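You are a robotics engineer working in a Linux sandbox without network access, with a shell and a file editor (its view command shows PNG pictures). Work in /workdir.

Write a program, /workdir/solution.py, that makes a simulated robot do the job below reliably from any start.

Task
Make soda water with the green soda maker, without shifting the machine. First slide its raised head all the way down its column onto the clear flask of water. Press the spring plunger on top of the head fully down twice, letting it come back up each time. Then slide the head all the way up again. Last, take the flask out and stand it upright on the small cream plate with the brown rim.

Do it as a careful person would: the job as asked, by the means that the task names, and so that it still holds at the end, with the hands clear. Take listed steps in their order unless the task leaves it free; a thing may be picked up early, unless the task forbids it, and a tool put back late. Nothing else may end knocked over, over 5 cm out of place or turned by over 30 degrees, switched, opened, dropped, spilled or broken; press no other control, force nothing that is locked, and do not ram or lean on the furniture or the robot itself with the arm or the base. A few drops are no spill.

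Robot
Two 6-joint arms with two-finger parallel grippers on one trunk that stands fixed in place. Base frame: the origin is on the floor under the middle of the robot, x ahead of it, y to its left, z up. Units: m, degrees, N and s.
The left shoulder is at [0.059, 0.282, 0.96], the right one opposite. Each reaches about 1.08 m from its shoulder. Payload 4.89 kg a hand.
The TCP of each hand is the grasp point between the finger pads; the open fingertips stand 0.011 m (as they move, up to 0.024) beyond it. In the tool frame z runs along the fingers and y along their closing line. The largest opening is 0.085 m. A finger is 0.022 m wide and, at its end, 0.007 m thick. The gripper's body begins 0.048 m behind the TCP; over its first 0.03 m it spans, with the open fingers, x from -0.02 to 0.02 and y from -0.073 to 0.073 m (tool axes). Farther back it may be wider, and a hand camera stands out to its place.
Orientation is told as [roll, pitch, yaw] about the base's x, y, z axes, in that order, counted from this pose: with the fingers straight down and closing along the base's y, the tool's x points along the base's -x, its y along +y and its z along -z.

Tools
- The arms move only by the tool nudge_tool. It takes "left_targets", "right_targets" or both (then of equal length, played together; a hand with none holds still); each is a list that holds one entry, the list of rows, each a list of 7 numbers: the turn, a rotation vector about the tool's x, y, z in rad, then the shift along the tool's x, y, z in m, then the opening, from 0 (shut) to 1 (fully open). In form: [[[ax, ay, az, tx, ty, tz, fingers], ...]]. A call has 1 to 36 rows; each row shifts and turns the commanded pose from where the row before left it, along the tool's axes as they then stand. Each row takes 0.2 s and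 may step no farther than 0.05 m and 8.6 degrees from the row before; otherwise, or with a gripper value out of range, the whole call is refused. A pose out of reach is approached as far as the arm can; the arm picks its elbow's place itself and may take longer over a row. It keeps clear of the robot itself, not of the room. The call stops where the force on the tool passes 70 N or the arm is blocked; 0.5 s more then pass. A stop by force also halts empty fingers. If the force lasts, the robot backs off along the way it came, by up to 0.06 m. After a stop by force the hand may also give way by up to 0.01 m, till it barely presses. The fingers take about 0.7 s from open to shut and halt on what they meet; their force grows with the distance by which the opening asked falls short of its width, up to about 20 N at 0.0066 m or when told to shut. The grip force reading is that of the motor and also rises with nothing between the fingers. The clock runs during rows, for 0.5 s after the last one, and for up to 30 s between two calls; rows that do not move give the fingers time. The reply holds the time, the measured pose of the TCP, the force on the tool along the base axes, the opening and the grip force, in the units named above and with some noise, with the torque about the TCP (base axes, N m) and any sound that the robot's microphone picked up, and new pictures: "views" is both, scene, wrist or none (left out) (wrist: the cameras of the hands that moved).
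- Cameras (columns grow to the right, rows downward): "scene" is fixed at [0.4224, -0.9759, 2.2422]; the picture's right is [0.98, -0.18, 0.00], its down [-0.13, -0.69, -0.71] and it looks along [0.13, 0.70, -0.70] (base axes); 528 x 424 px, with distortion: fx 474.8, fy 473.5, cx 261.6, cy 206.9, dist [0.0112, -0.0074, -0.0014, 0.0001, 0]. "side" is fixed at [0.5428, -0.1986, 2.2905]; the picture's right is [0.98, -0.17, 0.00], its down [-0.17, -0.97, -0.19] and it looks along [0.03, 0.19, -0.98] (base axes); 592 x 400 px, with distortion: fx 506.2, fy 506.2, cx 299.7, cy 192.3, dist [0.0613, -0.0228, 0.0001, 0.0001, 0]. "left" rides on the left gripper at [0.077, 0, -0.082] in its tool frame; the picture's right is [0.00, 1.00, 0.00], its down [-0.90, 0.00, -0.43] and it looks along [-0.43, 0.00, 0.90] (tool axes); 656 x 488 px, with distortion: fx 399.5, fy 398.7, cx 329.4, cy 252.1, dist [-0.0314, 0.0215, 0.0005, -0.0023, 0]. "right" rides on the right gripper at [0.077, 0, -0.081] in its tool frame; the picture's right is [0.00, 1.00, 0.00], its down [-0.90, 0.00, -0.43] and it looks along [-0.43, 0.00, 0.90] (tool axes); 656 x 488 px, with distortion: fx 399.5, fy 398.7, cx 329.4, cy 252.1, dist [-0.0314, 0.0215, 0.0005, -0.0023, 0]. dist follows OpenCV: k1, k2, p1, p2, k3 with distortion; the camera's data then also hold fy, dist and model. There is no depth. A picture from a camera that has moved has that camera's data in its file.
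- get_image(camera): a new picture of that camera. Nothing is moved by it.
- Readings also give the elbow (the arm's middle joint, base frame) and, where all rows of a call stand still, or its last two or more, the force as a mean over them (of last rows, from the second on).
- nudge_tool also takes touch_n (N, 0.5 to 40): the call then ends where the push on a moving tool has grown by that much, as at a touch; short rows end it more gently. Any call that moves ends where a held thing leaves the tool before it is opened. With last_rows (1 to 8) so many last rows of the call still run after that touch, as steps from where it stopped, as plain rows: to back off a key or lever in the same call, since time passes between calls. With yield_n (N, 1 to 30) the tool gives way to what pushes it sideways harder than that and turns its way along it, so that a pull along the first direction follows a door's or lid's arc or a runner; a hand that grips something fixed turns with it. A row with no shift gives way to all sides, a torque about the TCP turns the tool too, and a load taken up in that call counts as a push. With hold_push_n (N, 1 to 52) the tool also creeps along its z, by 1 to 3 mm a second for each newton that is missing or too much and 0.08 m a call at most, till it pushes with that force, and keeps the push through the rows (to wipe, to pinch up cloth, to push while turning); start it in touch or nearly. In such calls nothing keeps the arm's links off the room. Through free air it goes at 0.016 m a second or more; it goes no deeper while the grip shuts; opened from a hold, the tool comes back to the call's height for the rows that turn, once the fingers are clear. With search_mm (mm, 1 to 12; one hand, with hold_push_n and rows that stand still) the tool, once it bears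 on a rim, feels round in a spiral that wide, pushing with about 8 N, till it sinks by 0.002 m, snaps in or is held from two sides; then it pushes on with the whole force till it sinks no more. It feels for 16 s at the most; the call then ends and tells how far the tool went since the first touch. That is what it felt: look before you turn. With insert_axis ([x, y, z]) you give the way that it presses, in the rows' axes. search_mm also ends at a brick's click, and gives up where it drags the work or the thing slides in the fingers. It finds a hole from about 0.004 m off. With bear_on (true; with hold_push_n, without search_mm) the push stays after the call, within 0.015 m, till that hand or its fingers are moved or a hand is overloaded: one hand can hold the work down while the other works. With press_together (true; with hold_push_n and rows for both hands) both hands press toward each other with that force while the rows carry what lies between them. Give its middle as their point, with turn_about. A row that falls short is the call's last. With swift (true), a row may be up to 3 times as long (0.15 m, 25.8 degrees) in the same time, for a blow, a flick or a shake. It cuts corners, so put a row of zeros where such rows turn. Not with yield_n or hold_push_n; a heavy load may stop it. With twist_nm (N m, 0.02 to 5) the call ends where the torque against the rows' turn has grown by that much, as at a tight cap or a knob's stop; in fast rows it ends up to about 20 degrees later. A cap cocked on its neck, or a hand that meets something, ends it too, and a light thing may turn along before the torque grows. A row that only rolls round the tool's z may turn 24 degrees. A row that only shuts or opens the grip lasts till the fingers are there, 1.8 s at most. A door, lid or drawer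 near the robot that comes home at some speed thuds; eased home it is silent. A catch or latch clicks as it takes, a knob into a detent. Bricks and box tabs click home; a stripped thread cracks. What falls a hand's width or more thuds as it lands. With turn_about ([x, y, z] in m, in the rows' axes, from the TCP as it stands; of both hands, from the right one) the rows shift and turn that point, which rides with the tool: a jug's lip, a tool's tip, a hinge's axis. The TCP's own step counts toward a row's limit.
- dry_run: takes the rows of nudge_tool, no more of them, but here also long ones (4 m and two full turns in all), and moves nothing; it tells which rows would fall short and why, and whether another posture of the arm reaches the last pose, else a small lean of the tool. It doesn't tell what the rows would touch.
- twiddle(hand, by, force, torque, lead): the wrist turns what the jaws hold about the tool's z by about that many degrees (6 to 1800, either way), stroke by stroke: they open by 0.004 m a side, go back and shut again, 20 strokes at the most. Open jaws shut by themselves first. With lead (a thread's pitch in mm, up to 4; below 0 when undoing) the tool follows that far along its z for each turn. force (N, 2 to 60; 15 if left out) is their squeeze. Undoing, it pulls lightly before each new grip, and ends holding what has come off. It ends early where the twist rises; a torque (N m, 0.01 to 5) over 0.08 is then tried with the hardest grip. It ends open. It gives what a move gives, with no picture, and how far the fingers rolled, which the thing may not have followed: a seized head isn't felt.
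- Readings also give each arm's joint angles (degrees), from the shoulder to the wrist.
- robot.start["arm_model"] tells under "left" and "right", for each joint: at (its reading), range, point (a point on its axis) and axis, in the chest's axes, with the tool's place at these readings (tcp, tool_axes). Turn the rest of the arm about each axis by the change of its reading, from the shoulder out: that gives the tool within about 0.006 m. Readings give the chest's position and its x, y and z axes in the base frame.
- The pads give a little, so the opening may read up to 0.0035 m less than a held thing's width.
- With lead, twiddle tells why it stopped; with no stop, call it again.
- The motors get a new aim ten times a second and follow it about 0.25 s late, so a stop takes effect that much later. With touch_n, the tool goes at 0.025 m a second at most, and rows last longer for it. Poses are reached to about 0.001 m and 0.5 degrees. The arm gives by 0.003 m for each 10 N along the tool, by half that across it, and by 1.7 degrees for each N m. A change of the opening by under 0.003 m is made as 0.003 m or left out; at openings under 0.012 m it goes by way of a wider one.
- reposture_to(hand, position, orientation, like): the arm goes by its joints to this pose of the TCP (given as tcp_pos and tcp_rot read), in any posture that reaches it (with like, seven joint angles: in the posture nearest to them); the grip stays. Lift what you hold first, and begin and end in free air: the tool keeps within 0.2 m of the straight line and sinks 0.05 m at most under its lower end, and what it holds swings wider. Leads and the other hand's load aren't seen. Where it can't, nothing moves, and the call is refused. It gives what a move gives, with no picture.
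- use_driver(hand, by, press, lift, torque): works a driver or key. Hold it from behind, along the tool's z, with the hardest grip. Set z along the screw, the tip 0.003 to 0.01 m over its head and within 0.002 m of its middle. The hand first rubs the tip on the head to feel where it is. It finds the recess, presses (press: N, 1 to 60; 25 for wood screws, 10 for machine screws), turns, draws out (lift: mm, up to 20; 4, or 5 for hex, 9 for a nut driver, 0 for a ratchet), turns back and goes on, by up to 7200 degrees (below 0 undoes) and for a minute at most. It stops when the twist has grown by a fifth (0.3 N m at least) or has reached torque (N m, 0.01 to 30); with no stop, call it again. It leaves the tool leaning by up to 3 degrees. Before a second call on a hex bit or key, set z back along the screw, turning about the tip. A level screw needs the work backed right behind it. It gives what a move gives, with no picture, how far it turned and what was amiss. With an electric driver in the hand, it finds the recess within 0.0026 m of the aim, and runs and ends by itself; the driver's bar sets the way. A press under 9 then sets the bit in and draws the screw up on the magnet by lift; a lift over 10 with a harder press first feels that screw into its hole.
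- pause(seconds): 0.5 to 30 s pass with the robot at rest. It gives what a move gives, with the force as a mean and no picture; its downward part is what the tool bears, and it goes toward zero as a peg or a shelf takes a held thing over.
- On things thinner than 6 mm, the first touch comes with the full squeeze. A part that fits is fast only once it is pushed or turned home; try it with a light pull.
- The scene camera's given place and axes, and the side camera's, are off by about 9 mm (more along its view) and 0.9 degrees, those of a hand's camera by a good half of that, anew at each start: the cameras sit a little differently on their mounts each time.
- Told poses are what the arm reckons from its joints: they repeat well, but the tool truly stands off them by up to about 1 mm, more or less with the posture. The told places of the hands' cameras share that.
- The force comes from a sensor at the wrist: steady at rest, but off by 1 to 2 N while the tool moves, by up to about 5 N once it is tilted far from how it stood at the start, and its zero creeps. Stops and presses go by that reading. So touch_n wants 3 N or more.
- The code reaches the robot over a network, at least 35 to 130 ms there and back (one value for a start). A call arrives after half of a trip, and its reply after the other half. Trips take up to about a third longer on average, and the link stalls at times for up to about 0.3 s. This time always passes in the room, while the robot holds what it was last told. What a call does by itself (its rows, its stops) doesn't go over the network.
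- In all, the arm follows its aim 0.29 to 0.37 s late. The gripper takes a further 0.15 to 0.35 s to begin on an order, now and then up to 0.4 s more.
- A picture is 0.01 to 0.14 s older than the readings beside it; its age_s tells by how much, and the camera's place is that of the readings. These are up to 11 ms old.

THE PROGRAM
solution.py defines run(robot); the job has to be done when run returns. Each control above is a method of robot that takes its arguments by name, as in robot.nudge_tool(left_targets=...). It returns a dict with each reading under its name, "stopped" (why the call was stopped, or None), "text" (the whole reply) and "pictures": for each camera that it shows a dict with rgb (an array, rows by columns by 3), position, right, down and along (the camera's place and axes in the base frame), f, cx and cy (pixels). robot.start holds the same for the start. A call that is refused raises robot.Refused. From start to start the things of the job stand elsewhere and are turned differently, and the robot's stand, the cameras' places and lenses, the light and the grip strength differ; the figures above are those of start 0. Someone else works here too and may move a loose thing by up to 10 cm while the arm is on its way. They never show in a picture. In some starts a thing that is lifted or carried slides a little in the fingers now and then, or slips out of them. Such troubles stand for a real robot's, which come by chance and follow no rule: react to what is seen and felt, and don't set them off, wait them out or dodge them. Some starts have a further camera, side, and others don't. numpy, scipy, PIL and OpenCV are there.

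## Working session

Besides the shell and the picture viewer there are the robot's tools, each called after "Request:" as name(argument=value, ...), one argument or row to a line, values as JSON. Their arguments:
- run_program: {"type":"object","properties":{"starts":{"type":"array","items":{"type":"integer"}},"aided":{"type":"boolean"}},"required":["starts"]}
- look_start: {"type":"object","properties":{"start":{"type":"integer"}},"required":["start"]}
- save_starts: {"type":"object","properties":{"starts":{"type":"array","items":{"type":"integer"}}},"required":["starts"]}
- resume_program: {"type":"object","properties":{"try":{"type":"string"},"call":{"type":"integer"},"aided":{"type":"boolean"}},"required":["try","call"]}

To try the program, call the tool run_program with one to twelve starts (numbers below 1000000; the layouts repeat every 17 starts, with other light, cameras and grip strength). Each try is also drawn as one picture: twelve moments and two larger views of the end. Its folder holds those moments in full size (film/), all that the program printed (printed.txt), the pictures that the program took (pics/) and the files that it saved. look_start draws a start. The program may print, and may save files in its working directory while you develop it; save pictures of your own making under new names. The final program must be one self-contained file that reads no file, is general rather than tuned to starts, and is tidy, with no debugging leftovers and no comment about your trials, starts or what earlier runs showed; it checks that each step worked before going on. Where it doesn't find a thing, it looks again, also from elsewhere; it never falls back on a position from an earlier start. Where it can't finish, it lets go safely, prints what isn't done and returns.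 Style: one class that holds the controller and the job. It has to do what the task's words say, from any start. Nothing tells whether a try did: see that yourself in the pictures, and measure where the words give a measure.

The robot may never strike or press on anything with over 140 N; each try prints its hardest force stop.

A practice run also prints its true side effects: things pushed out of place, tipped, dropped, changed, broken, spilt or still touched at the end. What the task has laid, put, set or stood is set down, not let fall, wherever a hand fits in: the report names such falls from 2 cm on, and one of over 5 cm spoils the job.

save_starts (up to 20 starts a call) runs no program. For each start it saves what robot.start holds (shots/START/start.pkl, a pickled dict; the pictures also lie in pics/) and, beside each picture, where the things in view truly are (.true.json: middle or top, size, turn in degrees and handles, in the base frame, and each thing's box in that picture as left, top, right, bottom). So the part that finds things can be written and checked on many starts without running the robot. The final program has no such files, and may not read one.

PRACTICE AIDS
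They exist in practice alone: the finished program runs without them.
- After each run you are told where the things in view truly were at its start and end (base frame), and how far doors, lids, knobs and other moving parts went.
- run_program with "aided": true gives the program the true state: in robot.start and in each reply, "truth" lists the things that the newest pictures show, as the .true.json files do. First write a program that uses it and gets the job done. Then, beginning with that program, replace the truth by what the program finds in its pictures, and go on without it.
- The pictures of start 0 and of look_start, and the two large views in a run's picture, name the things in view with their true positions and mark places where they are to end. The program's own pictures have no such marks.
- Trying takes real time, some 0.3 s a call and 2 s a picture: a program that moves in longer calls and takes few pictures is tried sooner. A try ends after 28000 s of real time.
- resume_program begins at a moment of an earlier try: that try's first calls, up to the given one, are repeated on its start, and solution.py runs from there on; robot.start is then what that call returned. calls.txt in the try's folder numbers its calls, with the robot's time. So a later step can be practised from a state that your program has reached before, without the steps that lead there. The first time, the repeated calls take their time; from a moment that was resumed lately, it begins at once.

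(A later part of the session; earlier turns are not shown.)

Request:
run_program(
  starts=[2012,2013,2014,2015,2016,2017,2018,2019],
)

```text
start 2012: the program ran to its end; ended at 260 s after 148 calls; force stops 0; side effects: none; picture: runs/018_start2012/film.png
truly, at the start (base frame, m): soda maker head middle [0.762, 0.01, 1.336], slid to 0.1584 (shut 0.0, open 0.16); soda maker plunger middle [0.743, 0.01, 1.39], slid to -0.0 (shut 0.0, open 0.012); soda flask middle [0.718, 0.01, 1.023], turned 0.0 degrees; side plate middle [0.729, -0.192, 0.922], turned 180.0 degrees; espresso beaker middle [0.72, 0.22, 0.953], turned 0.0 degrees; mug middle [0.734, 0.412, 0.958], turned 40.0 degrees; water jug middle [0.73, -0.5, 0.982], turned 90.0 degrees
truly, at the end (base frame, m): soda maker head middle [0.762, 0.01, 1.337], slid to 0.1599 (shut 0.0, open 0.16); soda maker plunger middle [0.743, 0.01, 1.391], slid to -0.0 (shut 0.0, open 0.012); soda flask middle [0.729, -0.192, 1.01], turned -4.0 degrees; side plate middle [0.729, -0.192, 0.922], turned 180.0 degrees; espresso beaker middle [0.72, 0.22, 0.953], turned 0.0 degrees; mug middle [0.734, 0.412, 0.958], turned 40.0 degrees; soda maker middle [0.773, 0.01, 1.125], turned -90.0 degrees; coffee filter packet middle [0.921, 0.279, 1.448], turned -94.0 degrees
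truly, parts that move: soda maker head slides from 0 (shut) to 160 (open) mm: 158.4 at the start, 0 to 160 on the way, 159.9 at the end; soda maker plunger slides from 0 (shut) to 12 (open) mm: -0 at the start, -0 to 12 on the way, -0 at the end; paper straw drawer slides from 0 (shut) to 160 (open) mm: 0 at the start, 0 to 0 on the way, 0 at the end; coffee filter drawer slides from 0 (shut) to 160 (open) mm: 0 at the start, 0 to 0 on the way, 0 at the end; descaler drawer slides from 0 (shut) to 160 (open) mm: 0 at the start, 0 to 0 on the way, 0 at the end; kettle switch turns from 0 (shut) to 14 (open) degrees: 0 at the start, 0 to 0 on the way, 0 at the end; kettle lid turns from 0 (shut) to 82 (open) degrees: -0 at the start, -0 to -0 on the way, -0 at the end; frother button slides from 0 (shut) to 3 (open) mm: -0 at the start, -0 to -0 on the way, -0 at the end
The soda water is made and stands on the plate.

start 2013: the program ran to its end; ended at 235 s after 139 calls; force stops 0; side effects: none; picture: runs/018_start2013/film.png
truly, at the start (base frame, m): soda maker head middle [0.762, -0.04, 1.336], slid to 0.1584 (shut 0.0, open 0.16); soda maker plunger middle [0.743, -0.04, 1.39], slid to -0.0 (shut 0.0, open 0.012); soda flask middle [0.718, -0.04, 1.023], turned 0.0 degrees; side plate middle [0.726, -0.26, 0.922], turned -89.0 degrees; mug middle [0.734, 0.362, 0.958], turned 40.0 degrees; espresso beaker middle [0.72, 0.17, 0.953], turned 0.0 degrees; water jug middle [0.73, -0.55, 0.982], turned 90.0 degrees; soda maker middle [0.773, -0.04, 1.125], turned -90.0 degrees
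truly, at the end (base frame, m): soda maker head middle [0.761, -0.04, 1.337], slid to 0.1599 (shut 0.0, open 0.16); soda maker plunger middle [0.742, -0.04, 1.391], slid to -0.0 (shut 0.0, open 0.012); soda flask middle [0.724, -0.258, 1.01], turned 0.0 degrees; side plate middle [0.726, -0.26, 0.922], turned -89.0 degrees; espresso beaker middle [0.72, 0.17, 0.953], turned 0.0 degrees; mug middle [0.734, 0.362, 0.958], turned 40.0 degrees; soda maker middle [0.772, -0.04, 1.125], turned -90.0 degrees
truly, parts that move: soda maker head slides from 0 (shut) to 160 (open) mm: 158.4 at the start, -0 to 160 on the way, 159.9 at the end; soda maker plunger slides from 0 (shut) to 12 (open) mm: -0 at the start, -0 to 12 on the way, -0 at the end; paper straw drawer slides from 0 (shut) to 160 (open) mm: 0 at the start, 0 to 0 on the way, 0 at the end; coffee filter drawer slides from 0 (shut) to 160 (open) mm: 0 at the start, 0 to 0 on the way, 0 at the end; descaler drawer slides from 0 (shut) to 160 (open) mm: 0 at the start, 0 to 0 on the way, 0 at the end; kettle switch turns from 0 (shut) to 14 (open) degrees: 0 at the start, 0 to 0 on the way, 0 at the end; kettle lid turns from 0 (shut) to 82 (open) degrees: -0 at the start, -0 to -0 on the way, -0 at the end; frother button slides from 0 (shut) to 3 (open) mm: -0 at the start, -0 to -0 on the way, -0 at the end
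The soda water is made and stands on the plate.

start 2014: the program ran to its end; ended at 243 s after 144 calls; force stops 0; side effects: none; picture: runs/018_start2014/film.png
truly, at the start (base frame, m): soda maker head middle [0.762, 0.01, 1.336], slid to 0.1584 (shut 0.0, open 0.16); soda maker plunger middle [0.743, 0.01, 1.39], slid to -0.0 (shut 0.0, open 0.012); soda flask middle [0.718, 0.01, 1.023], turned 0.0 degrees; side plate middle [0.744, -0.23, 0.922], turned 105.0 degrees; espresso beaker middle [0.72, 0.22, 0.953], turned 0.0 degrees; mug middle [0.734, 0.412, 0.958], turned 40.0 degrees; water jug middle [0.73, -0.5, 0.982], turned 90.0 degrees
truly, at the end (base frame, m): soda maker head middle [0.761, 0.01, 1.337], slid to 0.1598 (shut 0.0, open 0.16); soda maker plunger middle [0.742, 0.01, 1.391], slid to -0.0 (shut 0.0, open 0.012); soda flask middle [0.741, -0.227, 1.01], turned 3.0 degrees; side plate middle [0.744, -0.23, 0.922], turned 105.0 degrees; espresso beaker middle [0.72, 0.22, 0.953], turned 0.0 degrees; mug middle [0.734, 0.412, 0.958], turned 40.0 degrees; coffee filter drawer middle [0.925, 0.213, 1.46], slid to 0.0 (shut 0.0, open 0.16); soda maker middle [0.772, 0.01, 1.125], turned -90.0 degrees
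truly, parts that move: soda maker head slides from 0 (shut) to 160 (open) mm: 158.4 at the start, -0 to 160 on the way, 159.8 at the end; soda maker plunger slides from 0 (shut) to 12 (open) mm: -0 at the start, -0 to 12 on the way, -0 at the end; coffee filter drawer slides from 0 (shut) to 160 (open) mm: 0 at the start, 0 to 0 on the way, 0 at the end; paper straw drawer slides from 0 (shut) to 160 (open) mm: 0 at the start, 0 to 0 on the way, 0 at the end; descaler drawer slides from 0 (shut) to 160 (open) mm: 0 at the start, 0 to 0 on the way, 0 at the end; kettle switch turns from 0 (shut) to 14 (open) degrees: 0 at the start, 0 to 0 on the way, 0 at the end; kettle lid turns from 0 (shut) to 82 (open) degrees: -0 at the start, -0 to -0 on the way, -0 at the end; frother button slides from 0 (shut) to 3 (open) mm: -0 at the start, -0 to -0 on the way, -0 at the end
The soda water is made and stands on the plate.

start 2015: the program ran to its end; ended at 242 s after 141 calls; force stops 0; side effects: none; picture: runs/018_start2015/film.png
truly, at the start (base frame, m): soda maker head middle [0.762, 0.01, 1.336], slid to 0.1584 (shut 0.0, open 0.16); soda maker plunger middle [0.743, 0.01, 1.39], slid to -0.0 (shut 0.0, open 0.012); soda flask middle [0.718, 0.01, 1.023], turned 0.0 degrees; side plate middle [0.693, -0.247, 0.922], turned 110.0 degrees; espresso beaker middle [0.72, 0.22, 0.953], turned 0.0 degrees; mug middle [0.734, 0.412, 0.958], turned 40.0 degrees; water jug middle [0.73, -0.5, 0.982], turned 90.0 degrees
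truly, at the end (base frame, m): soda maker head middle [0.761, 0.01, 1.337], slid to 0.1599 (shut 0.0, open 0.16); soda maker plunger middle [0.742, 0.01, 1.391], slid to -0.0 (shut 0.0, open 0.012); soda flask middle [0.692, -0.248, 1.01], turned -1.0 degrees; side plate middle [0.693, -0.247, 0.922], turned 110.0 degrees; espresso beaker middle [0.72, 0.22, 0.953], turned 0.0 degrees; mug middle [0.734, 0.412, 0.958], turned 40.0 degrees; soda maker middle [0.772, 0.01, 1.125], turned -90.0 degrees
truly, parts that move: soda maker head slides from 0 (shut) to 160 (open) mm: 158.4 at the start, -0 to 160 on the way, 159.9 at the end; soda maker plunger slides from 0 (shut) to 12 (open) mm: -0 at the start, -0 to 12 on the way, -0 at the end; paper straw drawer slides from 0 (shut) to 160 (open) mm: 0 at the start, 0 to 0 on the way, 0 at the end; coffee filter drawer slides from 0 (shut) to 160 (open) mm: 0 at the start, 0 to 0 on the way, 0 at the end; descaler drawer slides from 0 (shut) to 160 (open) mm: 0 at the start, 0 to 0 on the way, 0 at the end; kettle switch turns from 0 (shut) to 14 (open) degrees: 0 at the start, 0 to 0 on the way, 0 at the end; kettle lid turns from 0 (shut) to 82 (open) degrees: -0 at the start, -0 to -0 on the way, -0 at the end; frother button slides from 0 (shut) to 3 (open) mm: -0 at the start, -0 to -0 on the way, -0 at the end
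The soda water is made and stands on the plate.

start 2016: the program ran to its end; ended at 235 s after 140 calls; force stops 0; side effects: none; picture: runs/018_start2016/film.png
truly, at the start (base frame, m): soda maker head middle [0.762, 0.01, 1.336], slid to 0.1584 (shut 0.0, open 0.16); soda maker plunger middle [0.743, 0.01, 1.39], slid to -0.0 (shut 0.0, open 0.012); soda flask middle [0.718, 0.01, 1.023], turned 0.0 degrees; side plate middle [0.714, -0.295, 0.922], turned 176.0 degrees; espresso beaker middle [0.72, 0.22, 0.953], turned 0.0 degrees; mug middle [0.734, 0.412, 0.958], turned 40.0 degrees; water jug middle [0.73, -0.5, 0.982], turned 90.0 degrees
truly, at the end (base frame, m): soda maker head middle [0.762, 0.01, 1.337], slid to 0.1599 (shut 0.0, open 0.16); soda maker plunger middle [0.743, 0.01, 1.391], slid to -0.0 (shut 0.0, open 0.012); soda flask middle [0.709, -0.292, 1.01], turned 0.0 degrees; side plate middle [0.714, -0.295, 0.922], turned 176.0 degrees; espresso beaker middle [0.72, 0.22, 0.953], turned 0.0 degrees; mug middle [0.734, 0.412, 0.958], turned 40.0 degrees; soda maker middle [0.773, 0.01, 1.125], turned -90.0 degrees; coffee filter drawer middle [0.925, 0.213, 1.46], slid to 0.0 (shut 0.0, open 0.16)
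truly, parts that move: soda maker head slides from 0 (shut) to 160 (open) mm: 158.4 at the start, -0 to 160 on the way, 159.9 at the end; soda maker plunger slides from 0 (shut) to 12 (open) mm: -0 at the start, -0 to 12 on the way, -0 at the end; coffee filter drawer slides from 0 (shut) to 160 (open) mm: 0 at the start, 0 to 0 on the way, 0 at the end; paper straw drawer slides from 0 (shut) to 160 (open) mm: 0 at the start, 0 to 0 on the way, 0 at the end; descaler drawer slides from 0 (shut) to 160 (open) mm: 0 at the start, 0 to 0 on the way, 0 at the end; kettle switch turns from 0 (shut) to 14 (open) degrees: 0 at the start, 0 to 0 on the way, 0 at the end; kettle lid turns from 0 (shut) to 82 (open) degrees: -0 at the start, -0 to -0 on the way, -0 at the end; frother button slides from 0 (shut) to 3 (open) mm: -0 at the start, -0 to -0 on the way, -0 at the end
The soda water is made and stands on the plate.

start 2017: the program ran to its end; ended at 252 s after 141 calls; force stops 0; side effects: none; picture: runs/018_start2017/film.png
truly, at the start (base frame, m): soda maker head middle [0.762, -0.04, 1.336], slid to 0.1584 (shut 0.0, open 0.16); soda maker plunger middle [0.743, -0.04, 1.39], slid to -0.0 (shut 0.0, open 0.012); soda flask middle [0.718, -0.04, 1.023], turned 0.0 degrees; side plate middle [0.684, -0.315, 0.922], turned 106.0 degrees; mug middle [0.734, 0.362, 0.958], turned 40.0 degrees; espresso beaker middle [0.72, 0.17, 0.953], turned 0.0 degrees; water jug middle [0.73, -0.55, 0.982], turned 90.0 degrees; soda maker middle [0.773, -0.04, 1.125], turned -90.0 degrees
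truly, at the end (base frame, m): soda maker head middle [0.762, -0.04, 1.337], slid to 0.1599 (shut 0.0, open 0.16); soda maker plunger middle [0.742, -0.04, 1.391], slid to -0.0 (shut 0.0, open 0.012); soda flask middle [0.681, -0.315, 1.01], turned 0.0 degrees; side plate middle [0.684, -0.315, 0.922], turned 106.0 degrees; espresso beaker middle [0.72, 0.17, 0.953], turned 0.0 degrees; mug middle [0.734, 0.362, 0.958], turned 40.0 degrees; coffee filter drawer middle [0.925, 0.163, 1.46], slid to 0.0 (shut 0.0, open 0.16); soda maker middle [0.772, -0.04, 1.125], turned -90.0 degrees
truly, parts that move: soda maker head slides from 0 (shut) to 160 (open) mm: 158.4 at the start, -0 to 160 on the way, 159.9 at the end; soda maker plunger slides from 0 (shut) to 12 (open) mm: -0 at the start, -0 to 12 on the way, -0 at the end; coffee filter drawer slides from 0 (shut) to 160 (open) mm: 0 at the start, 0 to 0 on the way, 0 at the end; paper straw drawer slides from 0 (shut) to 160 (open) mm: 0 at the start, 0 to 0 on the way, 0 at the end; descaler drawer slides from 0 (shut) to 160 (open) mm: 0 at the start, 0 to 0 on the way, 0 at the end; kettle switch turns from 0 (shut) to 14 (open) degrees: 0 at the start, 0 to 0 on the way, 0 at the end; kettle lid turns from 0 (shut) to 82 (open) degrees: -0 at the start, -0 to -0 on the way, -0 at the end; frother button slides from 0 (shut) to 3 (open) mm: -0 at the start, -0 to -0 on the way, -0 at the end
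The soda water is made and stands on the plate.

start 2018: the program ran to its end; ended at 236 s after 139 calls; force stops 0; side effects: none; picture: runs/018_start2018/film.png
truly, at the start (base frame, m): soda maker head middle [0.712, 0.01, 1.336], slid to 0.1584 (shut 0.0, open 0.16); soda maker plunger middle [0.693, 0.01, 1.39], slid to -0.0 (shut 0.0, open 0.012); soda flask middle [0.668, 0.01, 1.023], turned 0.0 degrees; side plate middle [0.651, -0.199, 0.922], turned -18.0 degrees; espresso beaker middle [0.67, 0.22, 0.953], turned 0.0 degrees; mug middle [0.684, 0.412, 0.958], turned 40.0 degrees; water jug middle [0.68, -0.5, 0.982], turned 90.0 degrees; kettle switch middle [0.813, 0.263, 0.948], turned to 0.0 degrees (shut 0.0, open 14.0); kettle lid middle [0.911, 0.315, 1.125], turned to -0.0 degrees (shut 0.0, open 82.0); soda maker middle [0.723, 0.01, 1.125], turned -90.0 degrees; descaler drawer middle [0.875, -0.313, 1.46], slid to 0.0 (shut 0.0, open 0.16); coffee filter drawer middle [0.875, 0.213, 1.46], slid to 0.0 (shut 0.0, open 0.16)
truly, at the end (base frame, m): soda maker head middle [0.711, 0.01, 1.337], slid to 0.1599 (shut 0.0, open 0.16); soda maker plunger middle [0.692, 0.01, 1.391], slid to -0.0 (shut 0.0, open 0.012); soda flask middle [0.649, -0.197, 1.01], turned 1.0 degrees; side plate middle [0.651, -0.199, 0.922], turned -18.0 degrees; espresso beaker middle [0.67, 0.22, 0.953], turned 0.0 degrees; mug middle [0.684, 0.412, 0.958], turned 40.0 degrees; soda maker middle [0.722, 0.01, 1.125], turned -90.0 degrees; coffee filter drawer middle [0.875, 0.213, 1.46], slid to 0.0 (shut 0.0, open 0.16)
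truly, parts that move: soda maker head slides from 0 (shut) to 160 (open) mm: 158.4 at the start, -0 to 160 on the way, 159.9 at the end; soda maker plunger slides from 0 (shut) to 12 (open) mm: -0 at the start, -0 to 12 on the way, -0 at the end; kettle switch turns from 0 (shut) to 14 (open) degrees: 0 at the start, 0 to 0 on the way, 0 at the end; kettle lid turns from 0 (shut) to 82 (open) degrees: -0 at the start, -0 to -0 on the way, -0 at the end; descaler drawer slides from 0 (shut) to 160 (open) mm: 0 at the start, 0 to 0 on the way, 0 at the end; coffee filter drawer slides from 0 (shut) to 160 (open) mm: 0 at the start, 0 to 0 on the way, 0 at the end; paper straw drawer slides from 0 (shut) to 160 (open) mm: 0 at the start, 0 to 0 on the way, 0 at the end; frother button slides from 0 (shut) to 3 (open) mm: -0 at the start, -0 to -0 on the way, -0 at the end
The soda water is made and stands on the plate.

start 2019: the program ran to its end; ended at 251 s after 138 calls; force stops 0; side effects: none; picture: runs/018_start2019/film.png
truly, at the start (base frame, m): soda maker head middle [0.762, 0.01, 1.336], slid to 0.1584 (shut 0.0, open 0.16); soda maker plunger middle [0.743, 0.01, 1.39], slid to -0.0 (shut 0.0, open 0.012); soda flask middle [0.718, 0.01, 1.023], turned 0.0 degrees; side plate middle [0.718, -0.292, 0.922], turned 178.0 degrees; espresso beaker middle [0.72, 0.22, 0.953], turned 0.0 degrees; mug middle [0.734, 0.412, 0.958], turned 40.0 degrees; water jug middle [0.73, -0.5, 0.982], turned 90.0 degrees
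truly, at the end (base frame, m): soda maker head middle [0.762, 0.01, 1.337], slid to 0.1599 (shut 0.0, open 0.16); soda maker plunger middle [0.743, 0.01, 1.391], slid to -0.0 (shut 0.0, open 0.012); soda flask middle [0.715, -0.291, 1.01], turned -1.0 degrees; side plate middle [0.718, -0.292, 0.922], turned 179.0 degrees; espresso beaker middle [0.72, 0.22, 0.953], turned 0.0 degrees; mug middle [0.734, 0.412, 0.958], turned 40.0 degrees; soda maker middle [0.773, 0.01, 1.125], turned -90.0 degrees
truly, parts that move: soda maker head slides from 0 (shut) to 160 (open) mm: 158.4 at the start, -0 to 160 on the way, 159.9 at the end; soda maker plunger slides from 0 (shut) to 12 (open) mm: -0 at the start, -0 to 12 on the way, -0 at the end; paper straw drawer slides from 0 (shut) to 160 (open) mm: 0 at the start, 0 to 0 on the way, 0 at the end; coffee filter drawer slides from 0 (shut) to 160 (open) mm: 0 at the start, 0 to 0 on the way, 0 at the end; descaler drawer slides from 0 (shut) to 160 (open) mm: 0 at the start, 0 to 0 on the way, 0 at the end; frother button slides from 0 (shut) to 3 (open) mm: -0 at the start, -0 to -0 on the way, -0 at the end; kettle switch turns from 0 (shut) to 14 (open) degrees: 0 at the start, 0 to 0 on the way, 0 at the end; kettle lid turns from 0 (shut) to 82 (open) degrees: -0 at the start, -0 to -0 on the way, -0 at the end
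The soda water is made and stands on the plate.
```

```bash
cd /workdir && ls runs/018_start2012 runs/018_start2012/pics | head -20 | tr '\n' ' '; echo; sed -n '1,3p;104,140p' runs/018_start2012/calls.txt | cut -c1-170; cat runs/018_start2012/pics/$(ls runs/018_start2012/pics | grep json | tail -12 | head -1) | head -c 600
```

```text
runs/018_start2012: calls.txt film film.png pics printed.txt solution.py  runs/018_start2012/pics: 000_left.json 000_left.png 000_right.json 000_right.png 000_scene.json 000_scene.png 000_side.json 000_side.png 005_right.json 005_right.png 007_right.json 
1 4.2 s nudge_tool
2 8.2 s reposture_to
3 10.2 s nudge_tool
104 201.5 s get_image
105 204.1 s nudge_tool
106 204.2 s get_image
107 208.2 s nudge_tool
108 210.4 s nudge_tool
109 210.5 s get_image
110 212.2 s nudge_tool
111 212.2 s get_image
112 213.5 s nudge_tool
113 213.6 s get_image
114 217.4 s nudge_tool
115 217.5 s get_image
116 218.9 s nudge_tool
117 219.0 s get_image
118 220.6 s nudge_tool
119 220.6 s get_image
120 224.4 s nudge_tool
121 224.5 s get_image
122 228.4 s nudge_tool
123 228.5 s get_image
124 230.6 s nudge_tool
125 230.7 s get_image
126 231.2 s get_image
127 233.9 s nudge_tool
128 235.7 s nudge_tool
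129 237.5 s nudge_tool
130 239.3 s nudge_tool
131 241.1 s nudge_tool
132 242.9 s nudge_tool
133 244.7 s nudge_tool
134 244.8 s get_image
135 245.3 s get_image
136 248.4 s nudge_tool
137 251.2 s nudge_tool
138 253.2 s nudge_tool
139 253.3 s get_image
140 254.9 s nudge_tool
{"position": [0.6416, -0.1692, 1.1505], "right": [0.0099, -1.0, 0.0042], "down": [-0.4276, -0.0081, -0.9039], "along": [0.9039, 0.0071, -0.4277], "f": 399.5, "cx": 329.4, "cy": 252.1, "fy": 398.7, "dist": [-0.0314, 0.0215, 0.0005, -0.0023, 0], "model": "radial", "age_s": 0.034}
```

View /workdir/runs/018_start2012/film.png

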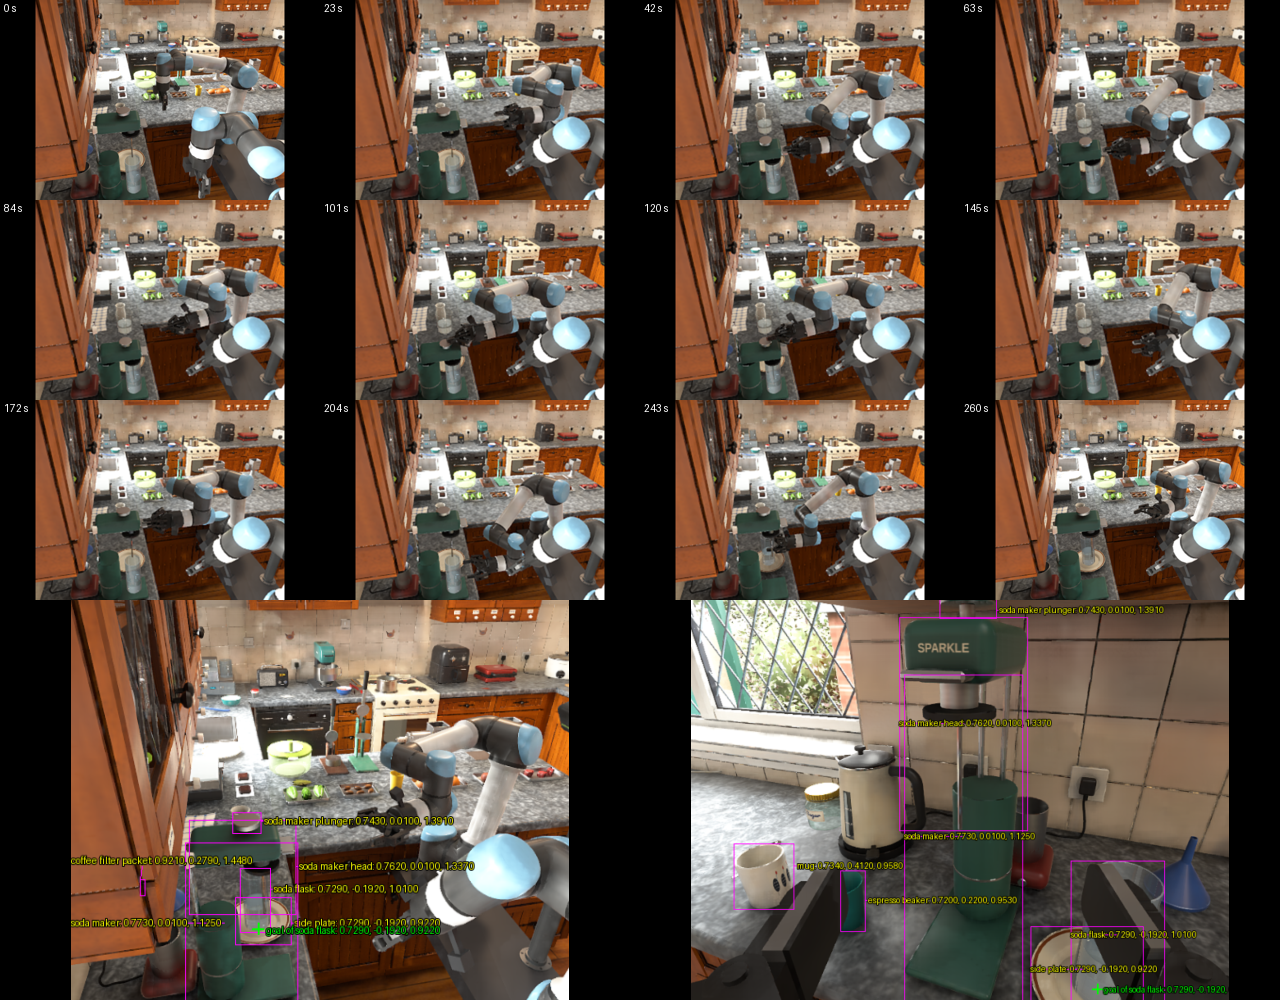

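```bash
cd /workdir && wc -l solution.py && diff <(grep -v '# dbg$' dev/sol.py) solution.py && echo same; ls runs | tail -20; for d in runs/01[78]_*; do echo "== $d: $(wc -l < $d/calls.txt) calls; printed: $(cat $d/printed.txt | head -3)"; done; ls runs/018_start2012; head -30 runs/018_start2012/calls.txt
```

```text
805 solution.py
same
016_start3
016_start4
016_start6
017_start2003
017_start2004
017_start2005
017_start2006
017_start2007
017_start2008
017_start2009
017_start2010
017_start2011
018_start2012
018_start2013
018_start2014
018_start2015
018_start2016
018_start2017
018_start2018
018_start2019
== runs/017_start2003: 138 calls; printed: The soda water is made and stands on the plate.
== runs/017_start2004: 142 calls; printed: The soda water is made and stands on the plate.
== runs/017_start2005: 139 calls; printed: The soda water is made and stands on the plate.
== runs/017_start2006: 137 calls; printed: The soda water is made and stands on the plate.
== runs/017_start2007: 139 calls; printed: The soda water is made and stands on the plate.
== runs/017_start2008: 140 calls; printed: The soda water is made and stands on the plate.
== runs/017_start2009: 137 calls; printed: The soda water is made and stands on the plate.
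== runs/017_start2010: 136 calls; printed: The soda water is made and stands on the plate.
== runs/017_start2011: 139 calls; printed: The soda water is made and stands on the plate.
== runs/018_start2012: 148 calls; printed: The soda water is made and stands on the plate.
== runs/018_start2013: 139 calls; printed: The soda water is made and stands on the plate.
== runs/018_start2014: 144 calls; printed: The soda water is made and stands on the plate.
== runs/018_start2015: 141 calls; printed: The soda water is made and stands on the plate.
== runs/018_start2016: 140 calls; printed: The soda water is made and stands on the plate.
== runs/018_start2017: 141 calls; printed: The soda water is made and stands on the plate.
== runs/018_start2018: 139 calls; printed: The soda water is made and stands on the plate.
== runs/018_start2019: 138 calls; printed: The soda water is made and stands on the plate.
calls.txt
film
film.png
pics
printed.txt
solution.py
1 4.2 s nudge_tool
2 8.2 s reposture_to
3 10.2 s nudge_tool
4 10.3 s get_image
5 12.5 s nudge_tool
6 12.6 s get_image
7 14.8 s nudge_tool
8 14.9 s get_image
9 19.5 s nudge_tool
10 19.6 s get_image
11 22.7 s nudge_tool
12 22.8 s get_image
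13 24.2 s nudge_tool
14 24.3 s get_image
15 26.6 s nudge_tool
16 29.3 s nudge_tool
17 32.6 s nudge_tool
18 34.4 s nudge_tool
19 41.7 s nudge_tool
20 43.5 s nudge_tool
21 45.3 s nudge_tool
22 47.1 s nudge_tool
23 48.9 s nudge_tool
24 50.7 s nudge_tool
25 52.5 s nudge_tool
26 54.3 s nudge_tool
27 56.1 s nudge_tool
28 57.9 s nudge_tool
29 59.6 s nudge_tool
30 61.5 s nudge_tool
```

```bash
cd /workdir && cat solution.py | sed -n 1,420p
```

```text
"""Make soda water with the green soda maker and stand the flask on the plate.

The hand on the plate's side does the work, with its camera on top. The other hand
watches the plate, which the working hand cannot see while it holds the flask.
"""
import itertools

import cv2
import numpy as np
from scipy.optimize import least_squares
from scipy.spatial.transform import Rotation

UP = np.array([0.0, 0.0, 1.0])
TOOL_DOWN = np.diag([-1.0, 1.0, -1.0])
ROW_TIME = 0.2
JAWS_OPEN = 0.085
CAMERA_UP_JOINTS = [18, -14, 0, 91, -29, -64, -7]
NEAREST_AHEAD = 0.46                           # nearer than this, a level hand meets the robot's own body
MOUNT_PLAY = np.repeat([0.006, 0.009], 3)      # how far a hand's camera may sit off its told pose, m and rad

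# The machine's own frame: origin on the counter under the nozzle, x to its back, z up.
# Parts of the head are given with the head all the way down.
BASE_LOW, BASE_HIGH = np.array([-0.065, -0.065, 0.0]), np.array([0.175, 0.065, 0.018])
HEAD_LOW, HEAD_HIGH = np.array([-0.040, -0.045, 0.245]), np.array([0.137, 0.045, 0.297])
COLUMN_X, COLUMN_RADIUS, COLUMN_HEIGHT = 0.109, 0.049, 0.242
HEAD_TRAVEL = 0.160
TAB_GRIP, TAB_THICKNESS = np.array([-0.075, 0.0, 0.2535]), 0.009
PLUNGER_TOP, PLUNGER_TRAVEL = np.array([0.025, 0.0, 0.3275]), 0.012

FLASK_RADIUS, FLASK_HEIGHT = 0.0365, 0.190
PLATE_RADIUS, PLATE_HEIGHT, PLATE_WELL = 0.095, 0.024, 0.005
RIM_RADIUS, RIM_HEIGHT = 0.0893, 0.019

PRESS_DIP = 10.0                               # the fingers' slope on the plunger, degrees
PRESS_TIP = np.array([0.030, 0.0, -0.015])     # the plunger's top, from the TCP, at first touch
FLASK_GRIP = np.array([-0.004, 0.0, 0.122])    # the TCP, from the middle of the flask's foot
CARRY_LOW = BASE_HIGH[2] + 0.010               # the carried flask's foot under the nozzle ...
CARRY_HIGH = PLATE_HEIGHT + 0.010              # ... and elsewhere
NOZZLE_CLEAR = 0.06                            # this far sideways the flask is clear of the nozzle


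def turn(axis, degrees):
    return Rotation.from_euler(axis, degrees, degrees=True).as_matrix()


def tool_axes(heading, dip, roll=180.0):
    """Fingers point along `heading`, `dip` below level; a roll of 180 puts the camera on top."""
    return turn("z", heading) @ turn("y", dip - 90.0) @ TOOL_DOWN @ turn("z", roll)


def ring(radius, angles):
    return radius * np.stack([np.cos(angles), np.sin(angles), np.zeros_like(angles)], axis=-1)


def rounded_box(low, high, radius):
    """Vertices of a box with rounded edges."""
    around = np.radians(np.arange(11.25, 360.0, 22.5))
    ball = np.vstack([ring(np.cos(a), around) + np.sin(a) * UP
                      for a in np.radians(np.arange(-78.75, 90.0, 22.5))])
    return (low + high) / 2 + np.sign(ball) * ((high - low) / 2 - radius) + radius * ball


def grid(*axes):
    return np.stack(np.meshgrid(*axes, indexing="ij"), axis=-1)


def ramp(value, low, high):
    return np.clip((value - low) / (high - low), 0.0, 1.0)


def sample(image, pixels):
    """Bilinear values of an image at pixel positions of any shape."""
    flat = pixels.reshape(-1, 2).astype(np.float32)
    padded = np.pad(flat, ((0, 512 - len(flat) % 512), (0, 0))).reshape(-1, 512, 2)
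    values = cv2.remap(image, padded, None, cv2.INTER_LINEAR)
    return values.reshape(-1)[:len(flat)].reshape(pixels.shape[:-1])


def without_cast(colour):
    """The picture with its commonest near-grey tint made grey."""
    pixels = colour[::4, ::4].reshape(-1, 3)
    pixels = pixels[(pixels.min(1) > 25) & (pixels.max(1) < 235)]
    tints, cast = np.log(pixels / pixels[:, 1:2]), np.zeros(3, np.float32)
    for reach in (0.2, 0.14, 0.1, 0.07):
        near = np.linalg.norm(tints - cast, axis=1) < reach
        if near.sum() > 200:
            cast = tints[near].mean(0)
    return colour / np.exp(np.clip(cast, -0.12, 0.12))


def along_edges(colour, pixels, directions, blur):
    """How well the picture's edges at these pixels run along the given directions, from -1 to 1."""
    image = cv2.GaussianBlur(colour, (0, 0), 0.6)
    dx, dy = cv2.Scharr(image, -1, 1, 0) / 32, cv2.Scharr(image, -1, 0, 1) / 32
    xx, yy, xy = ((a * b).sum(-1) for a, b in ((dx, dx), (dy, dy), (dx, dy)))
    cos2, sin2 = (cv2.GaussianBlur(v / (xx + yy + 20.0), (0, 0), blur) for v in (xx - yy, 2 * xy))
    angle = 2 * np.arctan2(directions[..., 1], directions[..., 0])
    return -sample(cos2, pixels) * np.cos(angle) - sample(sin2, pixels) * np.sin(angle)


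class SodaJob:
    def __init__(self, robot):
        self.robot = robot
        self.reading = robot.start
        self.hand, self.watcher, self.side = "right", "left", -1.0
        self.aim = {hand: self.pose(hand) for hand in ("left", "right")}
        self.opening = {"left": 1.0, "right": 1.0}
        self.mount = np.zeros(6)         # shift and turn of the working hand's camera on its mount
        self.origin, self.heading = None, 0.0
        self.lift = HEAD_TRAVEL          # how high the head stands on its column
        self.flask = self.plate = None
        self.plate_offsets = {}          # what each watching camera misjudges the plate by
        self.holding = None

    # ------------------------------------------------------------------ controller

    def pose(self, hand=None):
        hand = hand or self.hand
        return np.array(self.reading[hand + "_tcp_pos"]), turn("xyz", self.reading[hand + "_tcp_rot"]) @ TOOL_DOWN

    def force(self):
        """The upward force on the working hand, with the sensor's offset."""
        return self.reading[self.hand + "_ft_force"][2]

    def width(self):
        return self.reading[self.hand + "_width"]

    def nudge(self, poses, rest, hand=None, **options):
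        """Go through the poses, one a row, then stand still for `rest` rows. False if stopped."""
        hand = hand or self.hand
        position, axes = self.aim[hand]
        rows = []
        for next_position, next_axes in poses + [poses[-1] if poses else self.aim[hand]] * rest:
            step = np.r_[Rotation.from_matrix(axes.T @ next_axes).as_rotvec(), (next_position - position) @ axes]
            rows.append(step.tolist() + [self.opening[hand]])
            position, axes = next_position, next_axes
        self.reading = self.robot.nudge_tool(**{hand + "_targets": [rows]}, **options)
        self.aim[hand] = self.pose(hand) if self.reading["stopped"] else (position, axes)
        return not self.reading["stopped"]

    def move(self, position, axes=None, speed=0.15, rest=1, hand=None, **options):
        """Move along a straight line, easing in and out. False if stopped."""
        start, start_axes = self.aim[hand or self.hand]
        swing = Rotation.from_matrix(start_axes.T @ (start_axes if axes is None else axes)).as_rotvec()
        seconds = max(np.linalg.norm(position - start) / speed, np.degrees(np.linalg.norm(swing)) / 26.0)
        count = int(np.clip(np.ceil(seconds / ROW_TIME), 1, 36 - rest))
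        shares = (1 - np.cos(np.pi * np.arange(1, count + 1) / count)) / 2
        poses = [(start + s * (position - start), start_axes @ Rotation.from_rotvec(s * swing).as_matrix())
                 for s in shares]
        return self.nudge(poses, rest, hand, **options)

    def shift(self, way, **options):
        return self.move(self.aim[self.hand][0] + way, **options)

    def go(self, position, axes=None, speed=0.15, rest=1, hand=None, slack=0.008):
        """A move through free air, which has to arrive within `slack` at the second try."""
        hand = hand or self.hand
        for tolerance in (0.003, slack):
            if not self.move(position, axes, speed, rest, hand):
                break
            miss = np.linalg.norm(self.pose(hand)[0] - position)
            if miss > 0.003:
                self.aim[hand] = self.pose(hand)
            if miss < tolerance:
                return
        raise RuntimeError(f"the arm did not get to {np.round(position, 2)}")

    def creep(self, rise):
        """A small step up or down; gives the force once the hand is at rest."""
        position, axes = self.aim[self.hand]
        self.nudge([(position + rise * UP, axes)], 4)
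        return self.force()

    def grip(self, width):
        self.opening[self.hand] = min(width / JAWS_OPEN, 1.0)
        self.nudge([], 5)
        return self.width()

    def back_off(self, distance):
        """Draw the hand back, level, against the way its fingers point."""
        position, axes = self.aim[self.hand]
        ahead = axes[:, 2] * [1.0, 1.0, 0.0]
        self.go(position - distance * ahead / np.linalg.norm(ahead), speed=0.07, rest=0)

    def face(self, point, swing, distance, dip=0.0, upright=True):
        """Look at a point from the machine's front, swung by some degrees toward the hand's own side.

        The camera is on top of the hand or, if not upright, beside it."""
        heading = self.heading - self.side * swing
        position = point - ring(distance, np.radians(heading))
        position[0] = max(position[0], NEAREST_AHEAD)
        self.go(position, tool_axes(heading, dip, 180.0 if upright else 180.0 + 90.0 * self.side), slack=0.06)
        return self.look()

    # ------------------------------------------------------------------ cameras

    def view(self, camera, picture):
        """A picture with its camera's axes and a mask of what the fingers leave free."""
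        u, _, v = np.linalg.svd(np.column_stack([picture[k] for k in ("right", "down", "along")]))
        view = dict(picture, camera=camera, axes=u @ v, free=np.ones(picture["rgb"].shape[:2], np.float32))
        view["colour"] = without_cast(cv2.GaussianBlur(picture["rgb"].astype(np.float32), (0, 0), 0.7))
        if camera in self.aim:
            position, axes = self.pose(camera)
            gap = self.reading[camera + "_width"] / 2 - 0.003
            tip = 0.027 - 0.011 * (gap / 0.04) ** 2
            for sign in (-1.0, 1.0):
                finger = np.vstack([grid([-0.014, 0.014], [gap, gap + 0.016], [tip]).reshape(-1, 3),
                                    grid([-0.022, 0.022], [gap, 0.076], [-0.035]).reshape(-1, 3)])
                pixels, _ = self.project(view, position + (finger * [1.0, sign, 1.0]) @ axes.T)
                cv2.fillConvexPoly(view["free"], cv2.convexHull(pixels.astype(np.int32)), 0.0)
        return view

    def look(self, camera=None):
        camera = camera or self.hand
        return self.view(camera, self.robot.get_image(camera=camera)["pictures"][camera])

    def camera_pose(self, view):
        if view["camera"] != self.hand:
            return view["position"], view["axes"]
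        return (view["position"] + view["axes"] @ self.mount[:3],
                view["axes"] @ Rotation.from_rotvec(self.mount[3:]).as_matrix())

    def project(self, view, points):
        """Pixel positions of points, and whether each is in the picture and clear of the fingers."""
        position, axes = self.camera_pose(view)
        local = (points - position) @ axes
        depth = np.maximum(local[..., 2], 0.01)
        x, y = np.clip(local[..., 0] / depth, -3, 3), np.clip(local[..., 1] / depth, -3, 3)
        k1, k2, p1, p2, k3 = view.get("dist", np.zeros(5))
        r2 = np.minimum(x * x + y * y, 1.5)
        radial = 1 + r2 * (k1 + r2 * (k2 + r2 * k3))
        column = view["cx"] + view["f"] * (x * radial + 2 * p1 * x * y + p2 * (r2 + 2 * x * x))
        row = view["cy"] + view.get("fy", view["f"]) * (y * radial + 2 * p2 * x * y + p1 * (r2 + 2 * y * y))
        pixels = np.stack([column, row], axis=-1)
        return pixels, (local[..., 2] > 0.01) & (sample(view["free"], pixels) > 0.99)

    def calibrate(self, views):
        """Find how the hand's camera sits on its mount: rays to a feature seen twice have to meet."""
        sift = cv2.SIFT_create(1200, contrastThreshold=0.015)
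        features = []
        for view in views:
            grey = cv2.cvtColor(view["rgb"], cv2.COLOR_RGB2GRAY)
            points, codes = sift.detectAndCompute(grey, cv2.erode(view["free"].astype(np.uint8), np.ones((15, 15))))
            if len(points) > 10:
                matrix = np.array([[view["f"], 0, view["cx"]], [0, view.get("fy", view["f"]), view["cy"]], [0, 0, 1]])
                flat = cv2.undistortPoints(np.array([[p.pt] for p in points]), matrix, view.get("dist"))
                rays = np.column_stack([flat.reshape(-1, 2), np.ones(len(points))])
                features.append((view, rays / np.linalg.norm(rays, axis=1, keepdims=True), codes))
        pairs = []
        for (a, rays_a, codes_a), (b, rays_b, codes_b) in itertools.combinations(features, 2):
            if np.linalg.norm(a["position"] - b["position"]) > 0.04:
                nearest = cv2.BFMatcher().knnMatch(codes_a, codes_b, 2)
                matches = [first for first, second in nearest if first.distance < 0.75 * second.distance]
                pairs.append((a, rays_a[[m.queryIdx for m in matches]], b, rays_b[[m.trainIdx for m in matches]]))

        def misses(mount):
            self.mount = mount
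            errors = [np.zeros(0)]
            for a, rays_a, b, rays_b in pairs:
                (from_a, axes_a), (from_b, axes_b) = self.camera_pose(a), self.camera_pose(b)
                to_b = rays_b @ axes_b.T
                plane_a, plane_b = np.cross(from_b - from_a, rays_a @ axes_a.T), np.cross(from_b - from_a, to_b)
                errors.append(a["f"] * (plane_a * to_b).sum(1) / np.sqrt((plane_a ** 2 + plane_b ** 2).sum(1)))
            return np.concatenate(errors)

        def costs(mount):
            errors = misses(mount)[likely] / scale
            return np.r_[np.sign(errors) * np.sqrt(np.log1p(errors ** 2)), mount / MOUNT_PLAY]

        mount = np.zeros(6)
        for scale in (4.0, 2.0, 1.0, 0.5):
            likely = np.abs(misses(mount)) < 4.0 * scale
            mount = least_squares(costs, mount, x_scale=MOUNT_PLAY, ftol=1e-4).x
        return (np.abs(misses(mount)) < 1.0).sum() >= 60

    # ------------------------------------------------------------------ finding the machine

    def at_machine(self, local):
        return self.origin + np.asarray(local) @ turn("z", self.heading).T

    def in_machine(self, points):
        return (points - self.origin) @ turn("z", self.heading)

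    def seat(self):
        return self.at_machine(BASE_HIGH[2] * UP)

    @staticmethod
    def greenness(view):
        red, green, blue = cv2.split(view["colour"])
        return ramp(np.minimum(green - red, 5 * (green - blue)) / (green + red + 20), 0.03, 0.12)

    def scan_for_machine(self, views, low, high, cell, headings):
        """Place the machine's origin between `low` and `high` where most of it falls on green."""
        body = np.vstack([
            grid(np.linspace(-0.025, 0.12, 6), [-0.03, 0.03], self.lift + np.array([0.258, 0.285])).reshape(-1, 3),
            *[ring(0.035, np.radians([0.0, 90.0, 180.0, 270.0])) + [COLUMN_X, 0.0, z] for z in (0.05, 0.14, 0.23)],
            grid([-0.055, -0.02, 0.02, 0.06], [-0.055, 0.055], [0.012]).reshape(-1, 3),
            grid([-0.055], [-0.02, 0.02], [0.012]).reshape(-1, 3)])
        shifts = np.round([body @ turn("z", h).T / cell for h in headings]).astype(int)
        first, last = shifts.min((0, 1)), shifts.max((0, 1))
        size = np.round((high - low) / cell).astype(int) + 1
        cells = low + cell * grid(*[np.arange(a, n + b) for a, b, n in zip(first, last, size)])
        green = np.zeros(cells.shape[:3], np.float32)
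        for view in views:
            pixels, seen = self.project(view, cells)
            green += seen * (sample(self.greenness(view), pixels) - 0.3)
        scores = np.array([sum(green[i:i + size[0], j:j + size[1], k:k + size[2]] for i, j, k in shift - first)
                           for shift in shifts]) / len(body)
        best = np.unravel_index(scores.argmax(), scores.shape)
        if scores[best] < 0.25:
            return False
        self.origin, self.heading = low + cell * np.array(best[1:]), float(headings[best[0]])
        return True

    def scan_for_head(self, views):
        """Place the head at the height where most of it falls on green."""
        lifts = np.linspace(0.0, HEAD_TRAVEL, 33)
        head = grid(*np.linspace(HEAD_LOW + 0.006, HEAD_HIGH - 0.006, 5).T).reshape(-1, 3)
        scores = np.zeros(len(lifts))
        for view in views:
            pixels, seen = self.project(view, self.at_machine(head + lifts[:, None, None] * UP))
            scores += (seen * (sample(self.greenness(view), pixels) - 0.3)).sum(1)
        self.lift = lifts[scores.argmax()]

    def outline(self, view, vertices):
        """The visible outline of a convex part: its points (machine frame), pixels and directions."""
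        pixels, _ = self.project(view, self.at_machine(vertices))
        start = cv2.convexHull(pixels.astype(np.float32), returnPoints=False).ravel()
        end = np.roll(start, -1)
        sides = pixels[end] - pixels[start]
        length = np.linalg.norm(sides, axis=1) + 1e-9
        corners = np.r_[0.0, np.cumsum(length)]
        where = np.interp(np.arange(0.0, corners[-1] + 1.0, 4.0), corners, np.arange(len(corners)))
        side, share = np.minimum(where.astype(int), len(start) - 1), (where % 1)[:, None]
        points = vertices[start[side]] * (1 - share) + vertices[end[side]] * share
        pixels, seen = self.project(view, self.at_machine(points))
        return points[seen], pixels[seen], (sides / length[:, None])[side[seen]]

    def head_outline(self, view):
        return self.outline(view, rounded_box(HEAD_LOW, HEAD_HIGH, 0.014) + self.lift * UP)

    def green_edges(self, view, reach):
        """Points on the outlines of head, column and base that have the green's edge within `reach` pixels.

        Gives the points (machine frame), whether each is on the head, the outline's normals and the edges' pixels."""
        column = ring(COLUMN_RADIUS, np.radians(np.arange(0.0, 360.0, 7.5))) + [COLUMN_X, 0.0, 0.0]
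        parts = [self.head_outline(view),
                 self.outline(view, np.vstack([column + BASE_HIGH[2] * UP, column + COLUMN_HEIGHT * UP])),
                 self.outline(view, rounded_box(BASE_LOW, BASE_HIGH, 0.005))]
        points, pixels, directions = map(np.concatenate, zip(*parts))
        on_head, normals = np.arange(len(points)) < len(parts[0][0]), directions[:, ::-1] * [1.0, -1.0]
        offsets, out = np.arange(-reach, reach + 0.1, 0.25), normals[:, None]
        line = pixels[:, None] + offsets[:, None] * out
        tint, green = view["colour"][..., 1] - view["colour"][..., 0], self.greenness(view)
        fall = sample(tint, line - out) - sample(tint, line + out)
        fall *= (sample(green, line - 3 * out) > 0.5) & (sample(green, line + 3 * out) < 0.5)
        fall *= sample(view["free"], line + 3 * out) > 0.99
        best = fall.argmax(1)
        found = (fall.max(1) > 5) & (best > 0) & (best < len(offsets) - 1)
        return points[found], on_head[found], normals[found], line[found, best[found]]

    def fit_machine(self, views):
        """Refine the machine's pose and the head's height on the outlines."""
        def misses(pose):
            origin, rotation = pose[:3], turn("z", np.degrees(pose[3]))
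            errors = [(pose - before) / 0.02]
            for view, (points, on_head, normals, edges) in zip(views, outlines):
                local = points + np.outer(on_head, (pose[4] - before[4]) * UP)
                errors.append(((self.project(view, origin + local @ rotation.T)[0] - edges) * normals).sum(1))
            return np.concatenate(errors)

        for reach in (16, 10, 6, 3):
            before = np.r_[self.origin, np.radians(self.heading), self.lift]
            outlines = [self.green_edges(view, reach) for view in views]
            pose = least_squares(misses, before, loss="cauchy", f_scale=reach / 4, x_scale=0.005, ftol=1e-3).x
            self.origin, self.heading, self.lift = pose[:3], np.degrees(pose[3]), pose[4]

    def head_in_place(self, view):
        """Whether the picture shows the head's outline where it is believed to be, rather than beside it."""
        _, pixels, directions = self.head_outline(view)
        shifts = grid(np.arange(-20, 21), np.arange(-20, 21)).reshape(-1, 1, 2)
        scores = along_edges(view["colour"], pixels + shifts, directions, 1.0).sum(1) / max(len(pixels), 50)
        return scores.max() > 0.35 and np.linalg.norm(shifts[scores.argmax()]) < 9

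    # ------------------------------------------------------------------ finding plate and flask

    def find_plate(self, view, near=None):
        """The middle of the plate, on the counter: a thin brown ring round a pale disc. None if unseen.

        Near a known place a fainter or partly hidden ring will do."""
        middle, reach, least = (self.origin, (0.4, 0.65), 0.32) if near is None else (near, (0.24, 0.24), 0.22)
        cell = 0.002
        cells = middle + grid(*[np.arange(-r, r, cell) for r in reach], [RIM_HEIGHT])[:, :, 0]
        pixels, seen = self.project(view, cells)
        red, green, blue = (sample(channel, pixels) for channel in cv2.split(view["colour"]))
        top_view = np.dstack([(red - blue) / (red + blue + 20), np.log(green + 10), seen]).astype(np.float32)

        def beside(offset):
            shift = np.float32([[1, 0, -offset[1] / cell], [0, 1, -offset[0] / cell]])
            return cv2.split(cv2.warpAffine(top_view, shift, seen.shape[::-1]))

        total, count = 0.0, 0.0
        for way in ring(1.0, np.radians(np.arange(0.0, 360.0, 10.0))):
            brown, light, shown = zip(*[beside((RIM_RADIUS + step) * way) for step in (-0.011, 0.0, 0.011)])
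            browner = np.maximum(brown[1] - np.maximum(brown[0], brown[2]), 0.0)
            total += shown[0] * shown[2] * browner / (browner + 0.05) * ramp(light[0] - light[1], 0.03, 0.15)
            count += shown[0] * shown[2]
        scores = cv2.GaussianBlur(total / np.maximum(count, 18), (0, 0), 0.7)
        best = np.unravel_index(scores.argmax(), scores.shape)
        return cells[best] - RIM_HEIGHT * UP if scores[best] > least else None

    def ground(self, points):
        """The points dropped onto what lies below them: machine base, plate or counter."""
        local = self.in_machine(points)[..., :2]
        height = BASE_HIGH[2] * np.all((local > BASE_LOW[:2]) & (local < BASE_HIGH[:2]), axis=-1)
        if self.plate is not None:
            height = height + PLATE_WELL * (np.linalg.norm((points - self.plate)[..., :2], axis=-1) < PLATE_RADIUS)
        return points + (self.origin[2] + height - points[..., 2])[..., None] * UP

    def flask_match(self, view, feet, blur):
```

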